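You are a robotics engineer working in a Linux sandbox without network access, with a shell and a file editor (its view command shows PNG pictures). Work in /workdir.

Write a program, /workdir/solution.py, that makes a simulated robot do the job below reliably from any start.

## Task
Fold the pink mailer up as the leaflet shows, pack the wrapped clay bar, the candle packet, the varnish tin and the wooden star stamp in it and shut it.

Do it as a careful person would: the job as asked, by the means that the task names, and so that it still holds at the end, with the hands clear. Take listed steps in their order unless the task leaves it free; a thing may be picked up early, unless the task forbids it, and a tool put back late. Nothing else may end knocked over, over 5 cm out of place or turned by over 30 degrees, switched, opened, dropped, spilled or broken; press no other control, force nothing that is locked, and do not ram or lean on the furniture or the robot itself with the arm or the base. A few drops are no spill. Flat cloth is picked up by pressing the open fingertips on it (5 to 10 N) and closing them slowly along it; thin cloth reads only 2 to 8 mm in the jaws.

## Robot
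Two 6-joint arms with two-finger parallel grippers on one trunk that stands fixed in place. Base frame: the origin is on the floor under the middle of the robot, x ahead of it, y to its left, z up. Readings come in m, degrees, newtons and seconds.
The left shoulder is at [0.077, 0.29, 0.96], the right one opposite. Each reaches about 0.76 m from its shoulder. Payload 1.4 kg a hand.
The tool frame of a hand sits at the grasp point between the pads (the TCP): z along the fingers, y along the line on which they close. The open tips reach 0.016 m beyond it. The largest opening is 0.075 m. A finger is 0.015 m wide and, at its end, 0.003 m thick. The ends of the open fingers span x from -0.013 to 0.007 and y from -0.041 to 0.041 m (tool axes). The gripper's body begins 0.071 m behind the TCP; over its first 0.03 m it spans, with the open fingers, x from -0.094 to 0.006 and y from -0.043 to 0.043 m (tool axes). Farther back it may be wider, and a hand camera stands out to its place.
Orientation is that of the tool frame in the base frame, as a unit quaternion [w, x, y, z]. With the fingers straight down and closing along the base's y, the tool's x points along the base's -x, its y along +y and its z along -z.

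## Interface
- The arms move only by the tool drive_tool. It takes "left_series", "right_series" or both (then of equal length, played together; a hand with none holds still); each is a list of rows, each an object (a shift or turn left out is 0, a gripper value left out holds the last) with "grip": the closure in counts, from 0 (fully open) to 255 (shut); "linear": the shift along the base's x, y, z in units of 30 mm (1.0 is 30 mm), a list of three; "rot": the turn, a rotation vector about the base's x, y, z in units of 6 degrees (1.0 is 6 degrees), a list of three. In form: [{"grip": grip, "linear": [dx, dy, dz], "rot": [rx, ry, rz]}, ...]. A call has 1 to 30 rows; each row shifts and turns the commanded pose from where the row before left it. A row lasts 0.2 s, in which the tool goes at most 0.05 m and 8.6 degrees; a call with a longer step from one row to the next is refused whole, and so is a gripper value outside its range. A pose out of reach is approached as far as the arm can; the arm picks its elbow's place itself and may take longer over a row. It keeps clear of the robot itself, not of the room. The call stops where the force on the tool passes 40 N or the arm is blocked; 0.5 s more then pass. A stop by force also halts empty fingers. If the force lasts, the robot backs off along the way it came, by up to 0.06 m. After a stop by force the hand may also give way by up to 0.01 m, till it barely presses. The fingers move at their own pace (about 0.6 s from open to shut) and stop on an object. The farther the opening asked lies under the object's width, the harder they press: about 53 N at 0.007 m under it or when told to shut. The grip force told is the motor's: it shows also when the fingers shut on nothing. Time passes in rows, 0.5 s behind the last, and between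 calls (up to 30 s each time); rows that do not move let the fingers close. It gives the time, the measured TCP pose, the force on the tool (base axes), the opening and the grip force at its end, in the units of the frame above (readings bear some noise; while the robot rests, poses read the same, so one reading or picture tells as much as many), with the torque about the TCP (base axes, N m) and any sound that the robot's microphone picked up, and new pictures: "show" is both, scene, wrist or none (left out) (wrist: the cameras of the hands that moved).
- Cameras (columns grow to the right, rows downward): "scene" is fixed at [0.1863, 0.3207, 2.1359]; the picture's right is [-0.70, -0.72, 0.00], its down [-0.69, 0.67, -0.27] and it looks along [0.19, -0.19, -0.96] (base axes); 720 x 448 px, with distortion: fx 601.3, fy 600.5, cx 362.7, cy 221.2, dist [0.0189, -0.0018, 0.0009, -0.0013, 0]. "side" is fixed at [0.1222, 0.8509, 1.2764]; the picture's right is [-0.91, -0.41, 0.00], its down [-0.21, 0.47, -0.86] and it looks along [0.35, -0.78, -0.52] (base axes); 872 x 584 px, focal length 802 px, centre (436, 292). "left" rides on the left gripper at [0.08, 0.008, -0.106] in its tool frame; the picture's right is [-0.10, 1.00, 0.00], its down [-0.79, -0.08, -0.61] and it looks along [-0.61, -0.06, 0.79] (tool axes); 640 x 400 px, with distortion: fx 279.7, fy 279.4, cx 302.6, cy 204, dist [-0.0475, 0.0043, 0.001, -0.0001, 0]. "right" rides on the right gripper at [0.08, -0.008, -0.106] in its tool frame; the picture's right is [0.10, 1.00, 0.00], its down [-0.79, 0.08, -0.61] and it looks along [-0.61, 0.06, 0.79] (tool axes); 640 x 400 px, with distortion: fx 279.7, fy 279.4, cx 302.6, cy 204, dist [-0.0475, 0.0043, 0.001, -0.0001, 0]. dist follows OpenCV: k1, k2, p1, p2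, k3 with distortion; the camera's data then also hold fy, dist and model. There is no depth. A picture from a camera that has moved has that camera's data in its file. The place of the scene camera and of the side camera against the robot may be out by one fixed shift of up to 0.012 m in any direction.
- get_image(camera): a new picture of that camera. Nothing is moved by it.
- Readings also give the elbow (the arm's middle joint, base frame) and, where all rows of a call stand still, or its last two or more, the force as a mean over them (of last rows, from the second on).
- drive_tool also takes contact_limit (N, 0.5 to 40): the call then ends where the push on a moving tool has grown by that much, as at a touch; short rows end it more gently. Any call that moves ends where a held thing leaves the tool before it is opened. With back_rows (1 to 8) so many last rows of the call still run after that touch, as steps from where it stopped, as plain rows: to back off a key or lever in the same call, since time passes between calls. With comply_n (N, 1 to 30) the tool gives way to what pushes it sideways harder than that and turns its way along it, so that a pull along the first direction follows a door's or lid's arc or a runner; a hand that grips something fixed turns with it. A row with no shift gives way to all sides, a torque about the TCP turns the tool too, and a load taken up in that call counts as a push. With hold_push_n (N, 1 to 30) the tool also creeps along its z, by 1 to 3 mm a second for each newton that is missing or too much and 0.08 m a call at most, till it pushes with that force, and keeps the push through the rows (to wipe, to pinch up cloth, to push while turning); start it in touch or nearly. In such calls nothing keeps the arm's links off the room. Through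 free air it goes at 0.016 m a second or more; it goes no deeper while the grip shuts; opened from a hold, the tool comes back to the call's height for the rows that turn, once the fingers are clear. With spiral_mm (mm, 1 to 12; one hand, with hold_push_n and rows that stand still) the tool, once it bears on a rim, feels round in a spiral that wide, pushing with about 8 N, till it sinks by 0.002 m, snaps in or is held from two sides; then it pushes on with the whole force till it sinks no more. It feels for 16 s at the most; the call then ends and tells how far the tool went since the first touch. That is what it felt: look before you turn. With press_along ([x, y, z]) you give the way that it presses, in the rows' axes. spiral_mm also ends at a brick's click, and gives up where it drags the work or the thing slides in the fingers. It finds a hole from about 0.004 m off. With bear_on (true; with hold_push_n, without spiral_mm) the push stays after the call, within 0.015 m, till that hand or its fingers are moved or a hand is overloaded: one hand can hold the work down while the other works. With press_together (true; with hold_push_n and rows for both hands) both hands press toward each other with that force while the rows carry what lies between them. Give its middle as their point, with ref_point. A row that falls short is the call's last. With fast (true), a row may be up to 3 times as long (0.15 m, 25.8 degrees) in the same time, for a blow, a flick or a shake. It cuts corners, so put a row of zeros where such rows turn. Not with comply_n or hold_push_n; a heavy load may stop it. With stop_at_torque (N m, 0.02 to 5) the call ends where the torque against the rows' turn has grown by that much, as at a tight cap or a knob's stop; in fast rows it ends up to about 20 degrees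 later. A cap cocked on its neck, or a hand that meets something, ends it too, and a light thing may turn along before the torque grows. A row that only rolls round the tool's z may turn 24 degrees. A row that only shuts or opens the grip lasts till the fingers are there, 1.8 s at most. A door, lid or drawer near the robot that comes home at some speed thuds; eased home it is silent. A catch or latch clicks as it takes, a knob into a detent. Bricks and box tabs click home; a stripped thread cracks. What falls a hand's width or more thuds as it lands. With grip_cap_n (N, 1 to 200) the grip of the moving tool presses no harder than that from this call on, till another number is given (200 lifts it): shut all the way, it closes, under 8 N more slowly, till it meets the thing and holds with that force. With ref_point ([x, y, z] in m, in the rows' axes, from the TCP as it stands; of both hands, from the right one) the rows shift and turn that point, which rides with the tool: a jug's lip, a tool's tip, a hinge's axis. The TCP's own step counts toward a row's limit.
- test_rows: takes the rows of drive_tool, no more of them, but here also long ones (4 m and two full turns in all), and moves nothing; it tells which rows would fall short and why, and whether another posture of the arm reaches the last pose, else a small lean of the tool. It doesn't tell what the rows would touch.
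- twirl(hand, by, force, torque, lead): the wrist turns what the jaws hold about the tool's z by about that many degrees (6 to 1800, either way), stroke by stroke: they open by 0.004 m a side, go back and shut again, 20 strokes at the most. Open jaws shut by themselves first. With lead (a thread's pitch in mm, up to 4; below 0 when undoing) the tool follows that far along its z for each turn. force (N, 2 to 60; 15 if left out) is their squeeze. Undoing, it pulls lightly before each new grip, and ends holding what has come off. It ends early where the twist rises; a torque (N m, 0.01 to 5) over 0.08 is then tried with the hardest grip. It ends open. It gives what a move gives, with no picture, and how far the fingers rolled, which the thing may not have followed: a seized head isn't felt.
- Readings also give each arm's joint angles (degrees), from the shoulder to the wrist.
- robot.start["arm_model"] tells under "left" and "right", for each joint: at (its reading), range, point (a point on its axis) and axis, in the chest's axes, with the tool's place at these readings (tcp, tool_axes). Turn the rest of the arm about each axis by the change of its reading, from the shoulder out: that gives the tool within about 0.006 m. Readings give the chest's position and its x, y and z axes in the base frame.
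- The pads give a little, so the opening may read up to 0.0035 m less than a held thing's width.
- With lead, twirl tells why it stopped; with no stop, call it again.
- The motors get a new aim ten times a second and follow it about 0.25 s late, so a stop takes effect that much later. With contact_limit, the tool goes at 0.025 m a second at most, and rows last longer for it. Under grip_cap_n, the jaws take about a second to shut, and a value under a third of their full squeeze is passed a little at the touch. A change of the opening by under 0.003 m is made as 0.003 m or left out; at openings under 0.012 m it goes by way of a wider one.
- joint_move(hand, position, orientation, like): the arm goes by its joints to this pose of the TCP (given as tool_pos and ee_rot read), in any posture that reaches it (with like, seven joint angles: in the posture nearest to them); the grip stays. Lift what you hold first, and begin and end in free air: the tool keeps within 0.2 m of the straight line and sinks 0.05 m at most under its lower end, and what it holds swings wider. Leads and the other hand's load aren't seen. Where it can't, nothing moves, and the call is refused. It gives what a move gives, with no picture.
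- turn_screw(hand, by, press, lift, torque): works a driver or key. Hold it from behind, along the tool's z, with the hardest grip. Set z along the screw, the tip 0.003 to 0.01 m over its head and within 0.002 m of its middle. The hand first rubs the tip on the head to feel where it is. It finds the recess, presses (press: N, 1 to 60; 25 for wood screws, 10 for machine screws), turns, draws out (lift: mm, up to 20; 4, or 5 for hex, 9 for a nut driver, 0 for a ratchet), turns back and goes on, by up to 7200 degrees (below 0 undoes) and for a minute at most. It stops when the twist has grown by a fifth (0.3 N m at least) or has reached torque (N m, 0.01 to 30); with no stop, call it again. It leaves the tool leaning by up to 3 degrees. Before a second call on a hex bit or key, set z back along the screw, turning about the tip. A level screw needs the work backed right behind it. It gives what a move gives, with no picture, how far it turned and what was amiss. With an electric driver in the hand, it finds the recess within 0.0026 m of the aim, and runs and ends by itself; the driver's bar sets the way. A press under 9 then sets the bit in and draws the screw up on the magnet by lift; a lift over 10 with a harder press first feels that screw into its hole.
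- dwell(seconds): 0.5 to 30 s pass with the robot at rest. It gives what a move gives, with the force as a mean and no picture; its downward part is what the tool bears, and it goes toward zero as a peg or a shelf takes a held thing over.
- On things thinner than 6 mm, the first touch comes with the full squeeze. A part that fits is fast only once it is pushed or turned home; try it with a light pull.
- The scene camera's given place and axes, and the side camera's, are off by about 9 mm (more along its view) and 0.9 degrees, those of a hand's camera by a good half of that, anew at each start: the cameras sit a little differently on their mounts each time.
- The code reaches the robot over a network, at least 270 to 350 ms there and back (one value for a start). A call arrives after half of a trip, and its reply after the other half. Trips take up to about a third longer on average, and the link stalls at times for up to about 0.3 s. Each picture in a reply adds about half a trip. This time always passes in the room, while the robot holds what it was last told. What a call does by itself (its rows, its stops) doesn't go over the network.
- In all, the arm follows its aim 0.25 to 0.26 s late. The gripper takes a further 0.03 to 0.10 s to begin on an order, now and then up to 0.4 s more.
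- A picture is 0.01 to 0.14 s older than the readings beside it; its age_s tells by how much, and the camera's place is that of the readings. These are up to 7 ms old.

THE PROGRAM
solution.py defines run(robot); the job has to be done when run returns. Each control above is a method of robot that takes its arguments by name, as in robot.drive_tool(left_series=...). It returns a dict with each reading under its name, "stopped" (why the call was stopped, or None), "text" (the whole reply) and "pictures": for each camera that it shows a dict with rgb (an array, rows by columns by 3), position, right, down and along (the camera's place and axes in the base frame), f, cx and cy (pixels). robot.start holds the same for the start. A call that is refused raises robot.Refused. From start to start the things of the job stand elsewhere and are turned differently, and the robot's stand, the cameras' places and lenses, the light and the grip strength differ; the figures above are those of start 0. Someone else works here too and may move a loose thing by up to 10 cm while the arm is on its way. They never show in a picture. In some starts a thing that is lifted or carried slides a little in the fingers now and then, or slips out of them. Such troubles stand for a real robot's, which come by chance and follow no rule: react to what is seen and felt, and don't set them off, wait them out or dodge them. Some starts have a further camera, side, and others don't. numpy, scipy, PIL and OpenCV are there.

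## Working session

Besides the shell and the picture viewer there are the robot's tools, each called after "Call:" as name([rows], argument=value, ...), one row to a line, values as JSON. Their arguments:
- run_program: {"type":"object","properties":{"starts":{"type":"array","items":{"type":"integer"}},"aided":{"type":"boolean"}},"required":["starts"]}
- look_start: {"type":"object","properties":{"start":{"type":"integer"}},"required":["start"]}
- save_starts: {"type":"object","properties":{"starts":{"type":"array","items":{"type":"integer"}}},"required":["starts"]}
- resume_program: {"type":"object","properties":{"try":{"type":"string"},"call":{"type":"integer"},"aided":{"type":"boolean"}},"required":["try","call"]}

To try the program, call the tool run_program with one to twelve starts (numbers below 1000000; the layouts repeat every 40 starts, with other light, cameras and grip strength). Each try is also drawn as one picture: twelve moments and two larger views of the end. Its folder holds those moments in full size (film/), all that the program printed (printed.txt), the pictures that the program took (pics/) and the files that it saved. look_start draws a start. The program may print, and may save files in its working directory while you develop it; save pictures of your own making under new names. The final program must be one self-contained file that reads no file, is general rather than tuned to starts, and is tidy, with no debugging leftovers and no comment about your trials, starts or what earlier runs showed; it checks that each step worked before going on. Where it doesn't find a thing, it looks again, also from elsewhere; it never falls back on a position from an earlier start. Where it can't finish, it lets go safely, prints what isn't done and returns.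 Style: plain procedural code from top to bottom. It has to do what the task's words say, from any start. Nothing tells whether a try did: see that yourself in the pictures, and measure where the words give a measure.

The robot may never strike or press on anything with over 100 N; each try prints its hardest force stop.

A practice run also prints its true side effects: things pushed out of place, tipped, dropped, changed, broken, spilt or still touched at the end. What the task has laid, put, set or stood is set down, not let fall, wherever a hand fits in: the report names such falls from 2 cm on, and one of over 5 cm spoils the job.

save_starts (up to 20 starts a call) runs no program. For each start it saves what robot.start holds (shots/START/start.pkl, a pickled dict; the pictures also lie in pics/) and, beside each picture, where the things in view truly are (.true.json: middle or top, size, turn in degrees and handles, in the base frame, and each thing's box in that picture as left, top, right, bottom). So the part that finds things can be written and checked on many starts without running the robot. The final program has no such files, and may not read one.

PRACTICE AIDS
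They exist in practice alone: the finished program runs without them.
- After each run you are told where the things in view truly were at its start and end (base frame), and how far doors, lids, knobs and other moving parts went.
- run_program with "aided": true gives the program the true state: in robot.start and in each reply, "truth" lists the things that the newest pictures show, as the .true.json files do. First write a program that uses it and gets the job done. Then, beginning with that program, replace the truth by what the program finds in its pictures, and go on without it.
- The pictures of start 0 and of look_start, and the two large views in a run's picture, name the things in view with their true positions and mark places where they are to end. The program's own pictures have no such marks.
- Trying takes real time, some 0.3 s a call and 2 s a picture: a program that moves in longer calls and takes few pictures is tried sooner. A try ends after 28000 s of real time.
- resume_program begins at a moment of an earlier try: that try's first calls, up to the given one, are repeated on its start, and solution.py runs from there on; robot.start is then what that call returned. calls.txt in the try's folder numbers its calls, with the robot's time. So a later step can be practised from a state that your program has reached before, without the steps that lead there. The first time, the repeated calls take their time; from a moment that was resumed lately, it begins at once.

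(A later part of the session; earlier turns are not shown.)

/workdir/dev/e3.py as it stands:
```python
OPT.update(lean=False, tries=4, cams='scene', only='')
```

View /workdir/tmp/a.png

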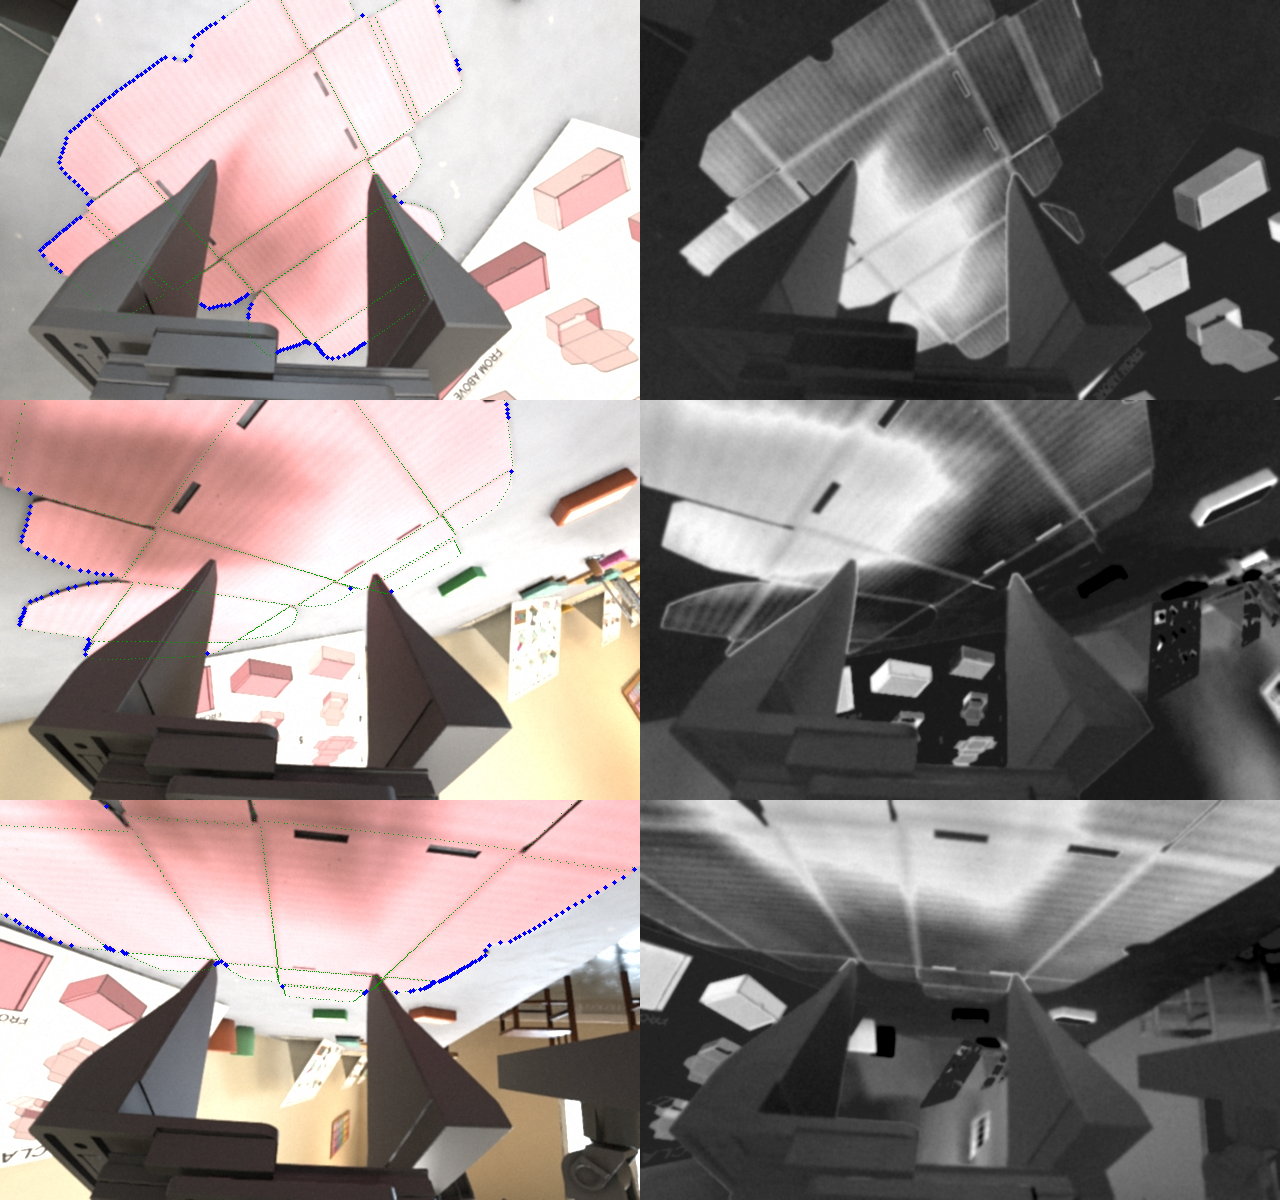

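```bash
cd /workdir; ls; ls src; wc -l src/*; ls runs | tail -5; cat tmp/b.sh; cat dev/build.py
```

```text
ckpt
dev
pics
runs
shots
solution.py
src
src_ctx10
src_ctx12
src_ctx13
src_ctx14
src_ctx15
src_ctx5
src_ctx7
start0
tmp
a_core.py
a_shape.py
b_see.py
b_things.py
c_survey.py
c_things.py
d_fold.py
e_lid.py
f_run.py
   394 src/a_core.py
   217 src/a_shape.py
   267 src/b_see.py
   112 src/b_things.py
   207 src/c_survey.py
   185 src/c_things.py
   571 src/d_fold.py
   191 src/e_lid.py
   118 src/f_run.py
  2262 total
096_start176
096_start181
096_start182
096_start194
096_start195
export OMP_NUM_THREADS=1 OPENBLAS_NUM_THREADS=1
cd /workdir; python3 dev/build.py dev/e3.py >/dev/null; python3 tmp/bench.py 0 $1 & python3 tmp/bench.py 1 $1; wait; python3 tmp/bench.py r $1 ${2:-99}
import sys,glob
src=''.join(open(f).read() for f in sorted(glob.glob('/workdir/src/*.py')))
open('/workdir/dev/sol.py','w').write(src)
if len(sys.argv)>1:
    src+=open('/workdir/dev/hooks.py').read()+open(sys.argv[1]).read()
open('/workdir/solution.py','w').write(src)
```

```bash
cd /workdir; (bash tmp/b.sh ctx16 > tmp/b_ctx16.txt 2>&1 &); cat src/a_core.py
```

```text
"""Fold the pink mailer, pack the four things in it and shut it.

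Lengths are in millimetres and angles in degrees throughout. The mailer's own frame has its
origin on the table under the middle of its floor, x to its right wall and y to its lid.
"""
import re
from contextlib import suppress
from itertools import chain as chained, islice, product

import cv2
import numpy as np
from scipy.spatial import cKDTree
from scipy.spatial.distance import cdist

HANDS = ("left", "right")
SIDE = {"left": 1, "right": -1}
TABLE = 740.0
CARD = 3.0
UP = np.array([0.0, 0.0, 1.0])
S = {}


class Setback(Exception):
    """A step has not worked; the text says how."""


def other(hand):
    return HANDS[1 - HANDS.index(hand)]


# ---------------------------------------------------------------- rotations

def turn(vector):
    return cv2.Rodrigues(np.radians(np.asarray(vector, float)))[0]


def turn_of(matrix):
    return np.degrees(cv2.Rodrigues(np.ascontiguousarray(matrix))[0].ravel())


def about_z(angle):
    return turn([0, 0, angle])


def wrap(angle):
    return (angle + 180) % 360 - 180


def unit(v):
    return np.asarray(v, float) / np.linalg.norm(v)


def bearing(v):
    return np.degrees(np.arctan2(v[1], v[0]))


def square_up(matrix):
    u, _, v = np.linalg.svd(matrix)
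    return u @ v


def from_quaternion(q):
    sine = np.linalg.norm(q[1:])
    return turn(np.array(q[1:]) / max(sine, 1e-9) * 2 * np.degrees(np.arctan2(sine, q[0])))


def to_quaternion(matrix):
    v = np.radians(turn_of(matrix))
    angle = max(np.linalg.norm(v), 1e-9)
    return [float(np.cos(angle / 2))] + [float(x) for x in v / angle * np.sin(angle / 2)]


def attitude(heading, pitch=0.0, roll=0.0):
    """Fingers down, heels to the heading; pitch swings the tips there, roll swings them to its left."""
    return about_z(heading) @ turn([roll, 0, 0]) @ turn([0, -pitch, 0]) @ np.diag([-1.0, 1.0, -1.0])


# ---------------------------------------------------------------- the arms

JOINTS = [0, 1, 3, 4, 5, 6]
STIFFNESS = np.array([80.0, 80.0, 80.0, 10.0, 10.0, 10.0])       # N m per radian
DEAD_BAND = np.array([0.25, 1.3, 0.9, 0.9, 0.75, 0.55])          # lag that friction causes
SAG = np.array([0.0, 0.07, 0.1, 0.6, 0.6, 0.0])                  # degrees per N m of weight
LINK_MASS = np.array([1.47, 0.98, 0.47, 0.4, 0.6])
TIP = np.array([0.0, 0.0, 16.0])
OPEN = 75.0
# Calibration: joint offsets, turn and shift of the base, turn and shift of the hand's camera.
CAL_SPREAD = np.array([1.2, 1.2, 0.8, 2.8, 1.2, 4.0, 0.5, 0.8, 1.0, 7, 5, 2, 0.35, 0.35, 0.35, 5, 5, 5])


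def read_joints(hand):
    """The joint angles, refined with the finer reading of the tool's pose."""
    reply = S["reply"]
    place = np.array(reply[hand + "_tool_pos"]) * 1000
    q = np.array(reply[hand + "_joint angles"])[JOINTS]
    finer = solve(S[hand], place, from_quaternion(reply[hand + "_ee_rot"]), q)[0]
    return q + np.clip(finer - q, -0.05, 0.05)


def set_up_arms(robot):
    S.clear()
    S.update(robot=robot, reply=robot.start, box=None, folds={}, items={}, fixtures=np.zeros((1, 3)),
             scene=None, load=None, sightings=[], fingertips={}, heard=[], holder=None, draw=0.0)
    chest = np.array(robot.start["chest position"]) * 1000
    for hand in HANDS:
        model = robot.start["arm_model"][hand]
        axis = np.array(model["axis"])[JOINTS]
        S[hand] = arm = dict(
            at=np.array(model["at"])[JOINTS], limits=np.array(model["range"])[JOINTS],
            point=np.array(model["point"])[JOINTS] * 1000 + chest,
            axis=axis / np.linalg.norm(axis, axis=1)[:, None],
            tcp=np.array(model["tcp"]) * 1000 + chest, axes=square_up(np.array(model["tool_axes"]).T),
            cal=np.zeros(18), dead=DEAD_BAND.copy(), bias=np.zeros(6), drag=np.zeros(6),
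            push=np.zeros(6), width=OPEN, lags=[])
        arm["q"] = arm["aim"] = read_joints(hand)
        arm["sent"] = chain(arm, arm["q"])[:2]
        lens = robot.start["pictures"][hand]
        place, axes = arm["sent"]
        arm["mount"] = (axes.T @ (np.array(lens["position"]) * 1000 - place),
                        axes.T @ square_up(np.c_[lens["right"], lens["down"], lens["along"]]))


def chain(arm, q):
    """Place and axes of the TCP by the arm's model, and a point on each joint with its axis."""
    axes, shift = np.eye(3), np.zeros(3)
    points, lines = np.empty((6, 3)), np.empty((6, 3))
    for i in range(6):
        points[i], lines[i] = axes @ arm["point"][i] + shift, axes @ arm["axis"][i]
        axes = axes @ turn(arm["axis"][i] * (q[i] - arm["at"][i]))
        shift = points[i] - axes @ arm["point"][i]
    return axes @ arm["tcp"] + shift, axes @ arm["axes"], points, lines


def solve(arm, place, axes, q):
    """Joint angles near q that put the model's TCP there, and by how much they miss."""
    q = np.array(q, float)
    for _ in range(40):
        p, a, points, lines = chain(arm, q)
        miss = np.r_[place - p, np.radians(turn_of(axes @ a.T)) * 200]
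        if np.linalg.norm(miss) < 0.01:
            break
        jacobian = np.vstack([np.cross(lines, p - points).T, lines.T * 200])
        step = jacobian.T @ np.linalg.solve(jacobian @ jacobian.T + 4 * np.eye(6), miss)
        q += np.degrees(step * min(1, 0.3 / np.abs(step).max()))
    return q, np.linalg.norm(miss)


def sag(arm, q):
    _, axes, p, lines = chain(arm, q)
    centres = np.array([(p[1] + p[2]) / 2, (p[2] + p[3]) / 2, (p[3] + p[4]) / 2, p[4], p[5] + 20 * axes[:, 2]])
    torque = np.zeros(6)
    for j in range(1, 5):
        lever = LINK_MASS[j - 1:] @ (centres[j - 1:] - p[j]) / 1000
        torque[j] = 9.81 * (lever[0] * lines[j, 1] - lever[1] * lines[j, 0])
    return SAG * torque


BASE_PIVOT = np.array([430.0, 0.0, TABLE])


def true_pose(arm, q, cal=None):
    """Where the fingertips truly are at these readings, and the tool's axes."""
    cal = arm["cal"] if cal is None else cal
    place, axes = chain(arm, q + cal[:6] + sag(arm, q))[:2]
    base = turn(cal[6:9])
    return base @ (place + axes @ TIP - BASE_PIVOT) + BASE_PIVOT + cal[9:12], base @ axes


def camera_pose(arm, q, cal=None):
    cal = arm["cal"] if cal is None else cal
    tip, axes = true_pose(arm, q, cal)
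    return tip + axes @ (arm["mount"][0] + cal[15:18] - TIP), axes @ turn(cal[12:15]) @ arm["mount"][1]


def joints_for(arm, tip, axes, near=None):
    """The readings at which the fingertips are truly there, and the room left to the joints' ends."""
    cal = arm["cal"]
    base = turn(cal[6:9])
    axes = base.T @ axes
    place = base.T @ (tip - BASE_PIVOT - cal[9:12]) + BASE_PIVOT - axes @ TIP
    if near is None:
        wrist = place - axes @ [44.0, 0.0, 166.0] - arm["point"][0]
        near = np.array([bearing(wrist), 45.0, 95.0, 30.0, 90.0, wrap(bearing(wrist) - bearing(-axes[:, 0]))])
        near[[0, 5]] *= arm["axis"][0, 2]
    q, miss = solve(arm, place, axes, near)
    q = q - cal[:6] - sag(arm, q - cal[:6])
    room = np.minimum(q - arm["limits"][:, 0], arm["limits"][:, 1] - q)
    room[2] -= 4
    return q, room.min() if miss < 0.1 else -90.0


def tip_now(hand):
    return true_pose(S[hand], read_joints(hand))


def tip_meant(hand):
    return true_pose(S[hand], S[hand]["q"])


# ---------------------------------------------------------------- moving

def to(tip=None, axes=None, width=None, push=(0, 0, 0), free=False, step=None):
    """A waypoint: place of the fingertips, tool axes, opening, and the force that the tips are to exert
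    (with the torque about them, where there are six numbers).

    A free waypoint is reached by any clear way rather than along a line; step is its own pace."""
    return dict(tip=tip, axes=axes, width=width, push=np.r_[push, np.zeros(6 - len(push))], free=free, step=step)


def yield_of(arm, q, push):
    """How far the joints give under a force at the fingertips."""
    place, axes, points, lines = chain(arm, q)
    return np.degrees((np.cross(lines, place + axes @ TIP - points) @ push[:3] + lines @ push[3:]) / 1000 / STIFFNESS)


def plan_leg(arm, start, goal, count):
    """The rows of one leg: joint angles, force and opening for each."""
    q, push, width = start
    tip, axes = true_pose(arm, q)
    end_tip = tip if goal["tip"] is None else np.asarray(goal["tip"], float)
    end_axes = axes if goal["axes"] is None else goal["axes"]
    width = width if goal["width"] is None else goal["width"]
    swing = turn_of(end_axes @ axes.T)
    rows = []
    for k in np.arange(1, count + 1) / count:
        q, room = joints_for(arm, tip + (end_tip - tip) * k, turn(swing * k) @ axes, q)
        if room < 0:
            raise Setback("a pose that the job needs is out of reach")
        rows.append((q, push + (goal["push"] - push) * k, width))
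    return rows


def leg_length(arm, start, goal, step, swing):
    poses = [true_pose(arm, start[0])] + [true_pose(arm, row[0]) for row in plan_leg(arm, start, goal, 3)]
    far = max(np.linalg.norm(b[0] - a[0]) for a, b in zip(poses, poses[1:])) * 3
    wide = max(np.linalg.norm(turn_of(b[1] @ a[1].T)) for a, b in zip(poses, poses[1:])) * 3
    firm = np.linalg.norm((goal["push"] - start[1])[:3]) / 4
    return int(np.ceil(max(far / (goal["step"] or step), wide / swing, firm, 1) - 1e-6))


def move(left=None, right=None, step=30.0, swing=7.0, rest=0, show=None, **options):
    """Take one or both hands through their waypoints together; step and swing are the pace of a row."""
    ways = {hand: way if isinstance(way, list) else [way]
            for hand, way in zip(HANDS, (left, right)) if way is not None}
    for hand in list(ways):
        if ways[hand][0]["free"]:
            travel(hand, ways[hand][0], show if len(ways[hand]) == 1 else None)
            ways[hand] = ways[hand][1:]
    ways = {hand: way for hand, way in ways.items() if way}
    if not ways:
        return
    plans = {hand: [(S[hand]["q"], S[hand]["push"], S[hand]["width"])] for hand in ways}
    for leg in range(max(map(len, ways.values()))):
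        goals = {hand: way[leg] if leg < len(way) else to(push=way[-1]["push"]) for hand, way in ways.items()}
        count = max(leg_length(S[hand], plans[hand][-1], goals[hand], step, swing) for hand in ways)
        for hand in ways:
            plans[hand] += plan_leg(S[hand], plans[hand][-1], goals[hand], count)
    aims = {hand: [aim_for(S[hand], *row) for row in plan[1:] + plan[-1:] * rest] for hand, plan in plans.items()}
    send(aims, show, 1, **options)


def aim_for(arm, q, push, width):
    """The pose to command so that the soft joints come to q against friction and the force."""
    arm["drag"] = np.clip(arm["drag"] + (q - arm["q"]) / 0.15, -1, 1)
    arm.update(q=q, push=push, width=width)
    aim = q + arm["drag"] * arm["dead"] + arm["bias"] + yield_of(arm, q, push)
    arm["aim"] = np.clip(aim, arm["limits"][:, 0] + 0.5, arm["limits"][:, 1] - 0.5)
    return chain(arm, arm["aim"])[:2] + (width,)


def shift_between(start, end):
    return end[0] - start[0], turn_of(end[1] @ start[1].T)


def part_way(start, end, share):
    shift, swing = shift_between(start, end)
    return (start[0] + share * shift, turn(share * swing) @ start[1]) + end[2:]


def row_between(start, end):
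    shift, swing = shift_between(start, end)
    return dict(linear=(shift / 30).tolist(), rot=(swing / 6).tolist(), grip=int(round(255 * max(0, 1 - end[2] / OPEN))))


def send(aims, show=None, jolts=0, **options):
    """Command the poses in turn; go on where card has slid out of the jaws, and after so many stops by force."""
    ways, count = {hand: [S[hand]["sent"]] for hand in aims}, 0
    for goals in zip(*aims.values()):
        shifts = [shift_between(way[-1], goal) for way, goal in zip(ways.values(), goals)]
        parts = int(max(max(np.linalg.norm(shift) / 49.5, np.linalg.norm(swing) / 8.5) for shift, swing in shifts)) + 1
        count += parts
        for way, goal in zip(ways.values(), goals):
            way += [part_way(way[-1], goal, k / parts) for k in range(1, parts + 1)]
    for first in range(0, count, 30):
        series = {hand + "_series": list(map(row_between, way[first:first + 30], way[first + 1:])) for hand, way in ways.items()}
        reply = call("drive_tool", **series, **(dict(options, show=show) if show and first + 30 >= count else options))
        cut = re.search(r"row (\d+)", reply["text"])
        done = min(first + (int(cut[1]) if cut else 30), count)
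        for hand, way in ways.items():
            S[hand]["sent"] = way[done][:2]
        if reply["stopped"]:
            # A stop puts the commanded pose of both arms where they are.
            idle = {hand: [S[hand]["sent"] + (S[hand]["width"],)] * 2 for hand in HANDS if hand not in ways}
            for hand in HANDS:
                S[hand]["sent"] = chain(S[hand], read_joints(hand))[:2]
            jolts -= "passed its limit" in reply["text"]
            if jolts < 0 or not re.search("left the tool|passed its limit", reply["text"]):
                cut_short(reply["stopped"])
            send(idle)
            return send({hand: way[min(done + 1, count):] for hand, way in ways.items()}, show, jolts, **options)
        for hand, short in re.findall(r"(left|right) hand out of reach.*?short by ([\d.]+) m", reply["text"]):
            before, after = (pose[:2] for pose in ways[hand][done - 1:done + 1])
            S[hand]["sent"] = part_way(after, before, min(1, 1000 * float(short) / (np.linalg.norm(after[0] - before[0]) + 1e-6)))
        if "out of reach" in reply["text"]:
            cut_short("out of reach")


def cut_short(why):
    """Give up a move; what follows goes on from where the arms are."""
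    for hand in HANDS:
        q = read_joints(hand)
        S[hand].update(q=q, aim=q, push=np.zeros(6), drag=np.zeros(6))
    raise Setback(f"a move was cut short: {why}")


def call(name, **arguments):
    try:
        reply = getattr(S["robot"], name)(**arguments)
    except S["robot"].Refused as refusal:
        cut_short(refusal)
    if "clock" in reply:
        S["reply"] = reply
    S["heard"] += re.findall("click", reply["text"])
    return reply


def drive(hand, way, **pace):
    move(**{hand: way}, **pace)


def opening(hand):
    return S["reply"][hand + "_width"] * 1000


def squeeze(hand):
    return S["reply"][hand + "_grasp_force"]


def astray(hand):
    return tip_now(hand)[0] - tip_meant(hand)[0]


def insist(holds, fault):
    if not holds:
        raise Setback(fault)


def anchor(hand):
    """Set the commanded pose outright, in free air, so that the rows count from a known place."""
    arm = S[hand]
    place, axes = chain(arm, arm["q"])[:2]
    like = np.insert(arm["q"], 2, 0.0).tolist()
    call("joint_move", hand=hand, position=(place / 1000).tolist(), orientation=to_quaternion(axes), like=like)
    arm.update(sent=(place, axes), aim=arm["q"].copy(), drag=np.zeros(6))


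def learn_friction(hand):
    """Refit each joint's lag from the moves that ended in free air."""
    arm = S[hand]
    arm["lags"].append((arm["drag"].copy(), arm["aim"] - read_joints(hand)))
    drag, lag = (np.array(x) for x in zip(*arm["lags"][-24:]))
    for j in range(6):
        sure = np.abs(drag[:, j]) > 0.99
        rows = np.vstack([np.c_[drag[sure, j], np.ones(sure.sum())], np.eye(2)])
        arm["dead"][j], arm["bias"][j] = np.linalg.lstsq(rows, np.r_[lag[sure, j], DEAD_BAND[j], 0], rcond=None)[0]


def give_of(arm, q):
    """How far the fingertips give way for each newton, as a matrix."""
    place, axes, points, lines = chain(arm, q)
    levers = np.cross(lines, place + axes @ TIP - points)
    return levers.T @ (levers / STIFFNESS[:, None]) / 1000


def force_short(hand):
    """The further force that would bring the fingertips to where they are meant to be."""
    arm = S[hand]
    return np.linalg.solve(give_of(arm, arm["q"]) + 1.5 * np.eye(3), tip_meant(hand)[0] - tip_now(hand)[0])


def strive(hand, way, more):
    """Go to a waypoint with some more force than it asks; gives what to add at the next one, by how far this falls short."""
    drive(hand, dict(way, push=way["push"] + np.r_[more, 0, 0, 0]), step=6, swing=4, rest=2)
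    return more + 0.5 * force_short(hand)
```

```bash
cd /workdir; cat src/f_run.py; grep -n "rep(\|note(" src/*.py; cat dev/hooks.py; cat dev/e3.py
```

```text
# ---------------------------------------------------------------- the job

TRIES = 5


def get_ready():
    for hand in HANDS:
        anchor(hand)
    stand_aside(*HANDS)
    find_blank()
    views = survey()
    insist(any(find_leaflet(view, S["box"]) for view in views), "the leaflet is not in sight")
    for hand in HANDS:
        views += islice(overviews(hand, np.array([300.0, 430.0 * SIDE[hand], TABLE]), DOWN_VIEWS), 1)
        stand_aside(hand)
    for name in ITEMS:
        look_for(name, views)
    find_table(views, S["box"])
    plan_room()


def in_the_way(name):
    return S["out of the way"][tuple(cells(S["items"][name])[::-1])] < 36 or not any(grips(name, S["items"][name], True))


def clear_away(name):
    look_for(name)
    if in_the_way(name):
        park(name)
        insist(not in_the_way(name), "the " + name + " is still in the way")


def lay_blank():
    stand_aside(*HANDS)
    inspect(other(S["first"]))
    for _ in range(7):
        if np.abs(change_to(S["sideways"]) / [12, 25, 6]).max() < 1:
            stand_aside(*HANDS)
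            survey()
            return
        slide_blank(S["sideways"])
        inspect(other(S["first"]))
    raise Setback("the blank does not slide into place")


def pack(name):
    look_for(name)
    if not is_packed(name):
        if not any(grips(name, S["items"][name], True)):
            park(name)
        hand = plan_packing(name)[0]
        stand_aside(other(hand))
        inspect(hand, "lid", seek=False)
        put_in(name)
        stand_aside(hand)
        look_for(name)
        note('packed', name)
        insist(is_packed(name), "the " + name + " does not lie clear of the walls")


def check_contents():
    for name in ITEMS:
        pack(name)


def persist(creases, step, *arguments):
    """Do a step; after a setback let go, look at the mailer and the creases that the step bends, and try anew."""
    for attempt in range(1, TRIES + 1):
        try:
            if attempt > 1:
                stand_aside(*HANDS)
                for hand in HANDS:
                    anchor(hand)
                if S["scene"]:
                    inspect("left", *creases)
                    stand_aside("left")
            return step(*arguments)
        except Setback as trouble:
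            print("Setback:", trouble)
            note('setback', trouble)
            back_off()
            if attempt == TRIES:
                raise


def steps():
    """What each step is for, the creases that it bends, and the step itself."""
    yield "find the mailer and the things", [], get_ready
    for name in ITEMS:
        yield "move the " + name + " out of the way", [], clear_away, name
    yield "lay the blank in reach", [], lay_blank
    yield "raise the front and back walls", ["back", "lid", "front"], raise_long_walls
    sides = other(S.get("first", "left")), S.get("first", "left")
    for side in sides:
        yield "fold the " + side + " ears in", ["back", side + " wall", side + " front ear", side + " back ear"], fold_ears, side
    for side, walls in zip(sides, (["back", "front"], [])):
        yield "roll and lock the " + side + " wall", walls + side_parts(side), lock_side, side
    for name in ITEMS:
        yield "pack the " + name, [], pack, name
    yield "see that all four things are in", [], check_contents
    yield "fold the lid's flaps", ["lid", "tuck", "left wing", "right wing"], fold_lid_flaps
    yield "shut the lid", ["lid", "tuck"], shut_lid


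def run(robot):
    set_up_arms(robot)
    to_do, outcome = steps(), "The mailer is folded, packed and shut."
    for what, *step in to_do:
        try:
            persist(*step)
        except Setback:
            outcome = "Not done: " + "; ".join([what] + [later[0] for later in to_do])
    for hand in HANDS:
        with suppress(Setback):
            stand_aside(hand)
    print(outcome)
src/c_survey.py:170:    note('survey', sightings)
src/c_survey.py:193:        seen = note('inspect', views, doubtful, seen)
src/c_survey.py:205:    note('unmoved', disagreement(views, S["box"], folds) - disagreement(views, best, folds), best)
src/c_things.py:82:        item = note('item', name, hand, item)
src/c_things.py:97:    rep('down', hand)
src/c_things.py:101:    rep('grip', hand)
src/c_things.py:117:    rep('carried', hand)
src/c_things.py:128:        rep('set', hand)
src/c_things.py:166:    note('item', name, hand, S["items"][name])
src/d_fold.py:54:    rep('pinch ' + what, hand)
src/d_fold.py:170:    rep('seat', hand)
src/d_fold.py:174:    rep('top', hand, pic='scene')
src/d_fold.py:236:    rep('tilt', hand, pic='scene')
src/d_fold.py:252:        rep('back', hand, helper, pic='scene')
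src/d_fold.py:264:    rep('front', hand, helper, pic='scene')
src/d_fold.py:268:    rep('back', hand, helper, pic='scene')
src/d_fold.py:376:    rep('ear', hand, pic='scene')
src/d_fold.py:386:    rep('nudge', hand, pic='scene')
src/d_fold.py:406:    rep('raised', hand, holder, pic='scene')
src/d_fold.py:436:        rep(f'light g{squeeze(hand)}', hand)
src/d_fold.py:458:            rep(f'firm {push} g{squeeze(hand)}', hand, pic='scene')
src/d_fold.py:479:    rep('over', hand, pic='scene')
src/d_fold.py:488:        rep('roll', hand, pic='scene')
src/d_fold.py:490:        rep('shut', hand, pic='scene')
src/d_fold.py:497:    rep(f'slide g{squeeze(hand)}', hand, pic='scene')
src/d_fold.py:505:    rep('seat', hand, pic='scene')
src/d_fold.py:549:        rep(f'back {fold("back"):.1f}')
src/e_lid.py:38:        rep('tuck', hand, other(hand), pic='scene')
src/e_lid.py:41:    rep('lid', hand, other(hand), pic='scene')
src/e_lid.py:66:        rep('wing', hand)
src/e_lid.py:68:    rep('crimp', hand, other(hand), pic='scene')
src/e_lid.py:94:    rep('left tuck', hand, helper, pic='scene')
src/e_lid.py:100:    rep('shifted', hand, helper, pic='scene')
src/e_lid.py:115:    rep('prop', hand, pic='scene')
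src/e_lid.py:149:        rep(f'close {lid, tuck} {more}', hand, pic='scene')
src/e_lid.py:162:        rep(f'press {stage}', hand, pic='scene')
src/e_lid.py:164:    rep('pressed', hand, pic='scene')
src/e_lid.py:171:    rep('home', hand, pic='scene')
src/f_run.py:59:        note('packed', name)
src/f_run.py:82:            note('setback', trouble)


# ======================= DEV
import sys, os, pickle, time, glob, traceback
np.set_printoptions(precision=1, suppress=True, linewidth=220)
SHORT={'left wall top':'LT','left inner wall':'LI','left outer wall':'LO','left front ear':'LFE','left back ear':'LBE','front wall':'F','back wall':'B','left lid wing':'LW','right front ear':'RFE','lid':'LID','tuck flap':'TK','right lid wing':'RW','right back ear':'RBE','right outer wall':'RO','right wall top':'RT','right inner wall':'RI'}
FOLD={'front wall':'front','back wall':'back','lid':'lid','tuck flap':'tuck'}
for s_ in HANDS: FOLD.update({f'{s_} front ear':f'{s_} front ear',f'{s_} back ear':f'{s_} back ear',f'{s_} outer wall':f'{s_} wall',f'{s_} wall top':f'{s_} top',f'{s_} inner wall':f'{s_} inner',f'{s_} lid wing':f'{s_} wing'})
ABBR={v: SHORT[k] for k, v in FOLD.items()}
TRUE_NAME={'clay bar':'wrapped clay bar','candle packet':'candle packet','varnish tin':'varnish tin','star stamp':'wooden star stamp'}
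D = dict(n=0, T={}, seen=[], step=0, k=0)
OPT = dict(lean=False, stop=99, pics=True, tries=None, cams='scene', only='')
_call = call
def call(name, **arguments):
    try: reply = _call(name, **arguments)
    except Setback: print('   ! refused', name); raise
    D['n'] += 1
    if reply.get('pictures') and reply.get('truth'):
        D['seen'] = [t['name'] for t in reply['truth']]
        for t in reply['truth']: D['T'][t['name']] = dict(t, n=D['n'])
    ex = [l for l in reply['text'].split('\n') if l and not l.startswith(('left_','right_','clock','chest','left joints','right joints', 'stops so far'))]
    if name != 'get_image' and ex: print('   !', D['n'], name, ' '.join(ex)[:260])
    return reply
def slim(view):
    return {k: view[k] for k in ('name', 'lens', 'focus', 'centre', 'pose', 'q') if k in view}
def packed_view(view):
    return dict(slim(view), png=cv2.imencode('.png', view['rgb'].astype(np.uint8)[:, :, ::-1], [cv2.IMWRITE_PNG_COMPRESSION, 1])[1], hid=cv2.imencode('.png', view['hidden'])[1])
def state():
    keep = {k: v for k, v in S.items() if k not in ('robot', 'reply')}
    keep['sightings'] = [(slim(v), m, b) for v, m, b in S['sightings']]
    keep['fingertips'] = {h: (slim(v), p) for h, (v, p) in S['fingertips'].items()}
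    return keep
def checkpoint(name):
    call('dwell', seconds=0.5)
    pickle.dump((state(), D), open(f'ck_{name}_{S["reply"]["clock"]:.1f}.pkl', 'wb'))
    print(f'== {name} call {D["n"]} clock {S["reply"]["clock"]:.0f} cpu {time.process_time():.0f}')
def restore(robot):
    start = os.getcwd().split('_')[-1]
    f = sorted(glob.glob(f'/workdir/runs/*_{start}/ck_*_{robot.start["clock"]:.1f}.pkl'))[-1]
    keep, d = pickle.load(open(f, 'rb'))
    S.clear(); S.update(keep); D.update(d); S.update(robot=robot, reply=robot.start)
    print('restored', f)
def gauged(t):
    p = np.array([t['centre'][0]*1000, t['centre'][1]*1000, t['yaw']])
    if 'gauge' not in D: return p
    b0, t0 = D['gauge']; da = wrap(b0[2] - t0[2])
    return np.r_[b0[:2] + about_z(da)[:2, :2] @ (p[:2] - t0[:2]), wrap(p[2] + da)]
def tbox():
    return gauged(D['T']['pink mailer'])
def tfolds(age=1):
    return {v: D['T']['pink mailer '+k]['now'] for k, v in FOLD.items() if D['T'].get('pink mailer '+k, {}).get('n', -9) >= D['n'] - age}
def angles():
    if 'pink mailer' not in D['T']: return ''
    m = D['T']['pink mailer']; e = change_to(S['box'], tbox()); e[:2] = e[:2] @ about_z(S['box'][2])[:2, :2]
    return f"dM{e.round().astype(int)} t{m['tilt']:.0f} " + ' '.join(f"{ABBR[n]}={v:.0f}" for n, v in tfolds(len(OPT['cams'].split()) - 1).items() if abs(v) > 2.5 and (not OPT['only'] or ABBR[n] in OPT['only'].split()))
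def local(p, box=None):
    box = S['box'] if box is None else box
    return (np.asarray(p) - [box[0], box[1], TABLE]) @ about_z(box[2])
def felt(h):
    arm = S[h]; q = read_joints(h); place, axes, points, lines = chain(arm, q)
    J = np.cross(lines, place + axes @ TIP - points) / 1000
    tau = np.radians(arm['aim'] - q - arm['bias']) * STIFFNESS
    w = 1 / (np.radians(arm['dead']) * STIFFNESS)
    return np.linalg.lstsq(J * w[:, None], tau * w, rcond=None)[0]
def rep(tag, *hands, pic=None):
    pic = pic if OPT['pics'] and D['T'] else None
    if pic:
        for c in OPT['cams'].split(): call('get_image', camera=c)
    o = f"[{D['n']}] {tag}"
    for h in hands:
        t, a = tip_now(h); m, b = tip_meant(h); Q = about_z(S['box'][2])
        o += f" |{h[0]} {local(t).round().astype(int)} e{((t-m)@Q).round().astype(int)} F{(felt(h)@Q).round().astype(int)} w{S['reply'][h+'_width']*1000:.1f}"
    print(o, '|', angles() if pic else '')
def dump(kind, **what):
    D['k'] += 1
    pickle.dump(what, open(f'v_{D["k"]:03d}_{kind}.pkl', 'wb'))
    return D['k']
_find_item = find_item
def find_item(view, name, near, within, floor=0.0, upright=True):
    D_last['item'] = (view, name, np.array(near), within, floor)
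    return _find_item(view, name, near, within, floor, upright)
D_last = {}
def note(kind, *a):
    aided = 'pink mailer' in D['T']
    if kind == 'survey':
        if aided:
            D.pop('gauge', None); t = tbox(); D['gauge'] = (S['box'].copy(), t)
        rim = rims(panel_poses((0, 0, 0), {}), [0, 0, 1e5])[0] - TABLE * UP
        res = [f"{v['name'][0]}{len(m[0])}:{np.sqrt(np.mean(misses(v, placed(b, rim), m, camera_pose(S[v['name']], v['q'])) ** 2)):.1f}" for v, m, b in S['sightings']]
        print('survey', S['box'], 'true', t if aided else '', ' '.join(res), 'tips', list(S['fingertips']))
    if kind == 'inspect':
        views, doubtful, seen = a
        truth = (tbox(), tfolds()) if aided else None
        k = dump('inspect', views=[packed_view(v) for v in views], box=S['box'], folds=S['folds'], doubtful=doubtful, seen=seen, truth=truth, items=S['items'], step=D['step'])
        o, bad = f"[{D['n']}] inspect v{k} ", seen is None
        if seen is None: o += 'NONE '
        elif aided:
            e = change_to(seen[0], truth[0]); off = {ABBR[n]: round(v - truth[1].get(n, v)) for n, v in seen[1].items()}
            o += f"err{e} " + ' '.join(f'{n}{v:+d}' for n, v in off.items() if abs(v) > 5)
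            bad = np.abs(e / [4, 4, 2.5]).max() > 1 or max(map(abs, off.values()), default=0) > 20
        else: o += f'{seen[0]} ' + ' '.join(f'{ABBR[n]}={v:.0f}' for n, v in seen[1].items())
        if aided: o += f' || {truth[0]} ' + ' '.join(f'{ABBR[n]}={v:.0f}' for n, v in truth[1].items() if abs(v) > 2.5)
        if aided and bad and OPT['lean']:
            seen = truth[0], {n: truth[1].get(n, fold(n)) for n in [*S['folds'], *doubtful]}; o += ' SUBST'
        print(o)
        return seen
    if kind == 'item':
        name, hand, item = a
        truth = gauged(D['T'][TRUE_NAME[name]]) if TRUE_NAME[name] in D['T'] else None
        k = dump('item', view=packed_view(D_last['item'][0]), args=D_last['item'][1:], item=item, truth=truth)
        o = f"[{D['n']}] item v{k} {name} {hand} {item}"
        if item is not None and truth is not None:
            sym = {'varnish tin': 1e-6, 'star stamp': 90}.get(name, 180)
            o += f' err{np.r_[item[:2] - truth[:2], (item[2] - truth[2] + sym / 2) % sym - sym / 2]}'
        elif truth is not None:
            o += f' true{truth}'
            if OPT['lean']: item = truth; o += ' SUBST'
        print(o)
        return item
    if kind == 'unmoved': print(f"[{D['n']}] unmoved {a[0]:.0f} {change_to(a[1])}")
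    if kind == 'packed':
        name = a[0]; t = D['T'].get(TRUE_NAME[name])
        print(f"[{D['n']}] packed {name} {in_mailer(S['items'][name])} {wrap(S['items'][name][2] - S['box'][2]):.0f}", f"true {local(np.r_[gauged(t)[:2], t['centre'][2] * 1000], tbox())} {wrap(gauged(t)[2] - tbox()[2]):.0f}" if t else '')
    if kind == 'setback':
        print('   at', '>'.join(f'{f.name}:{f.lineno}' for f in traceback.extract_tb(a[0].__traceback__)[1:] if f.name not in ('insist', 'drive', 'send', 'move')))
        rep('setback', *HANDS, pic='scene') if S['box'] is not None else None
        D['setbacks'] = D.get('setbacks', 0) + 1
        if OPT['tries'] is not None and D['setbacks'] > OPT['tries']: raise SystemExit
_persist = persist
def persist(creases, step, *arguments):
    D_last['i'] = i = D_last.get('i', -1) + 1
    if i < D['step']: return
    if i >= OPT['stop']: checkpoint(f'{i:02d}'); raise SystemExit
    if i > D['step'] or not i:
        D['step'] = i
        if i: checkpoint(f'{i:02d}')
    print('##', i, step.__name__, *arguments)
    _persist(creases, step, *arguments)
    if step.__name__ == 'get_ready': print('edge', S['edge'], 'leaflet', S['leaflet'], 'B', S['sideways'], 'A', station(190), {n[:3]: v.round() for n, v in S['items'].items()})
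_run, _set_up = run, set_up_arms
def run(robot):
    global set_up_arms
    sys.stdout = open('out.txt', 'w', buffering=1)
    for t in robot.start.get('truth') or []: D['T'][t['name']] = t
    if robot.start['clock'] > 0.3: set_up_arms = restore
    try: _run(robot)
    except SystemExit: print('stopped early'); return
    except Exception: print(traceback.format_exc()); return
    rep('END', pic='scene'); print('clock', S['reply']['clock'], 'cpu', time.process_time())
OPT.update(lean=False, tries=4, cams='scene', only='')
```

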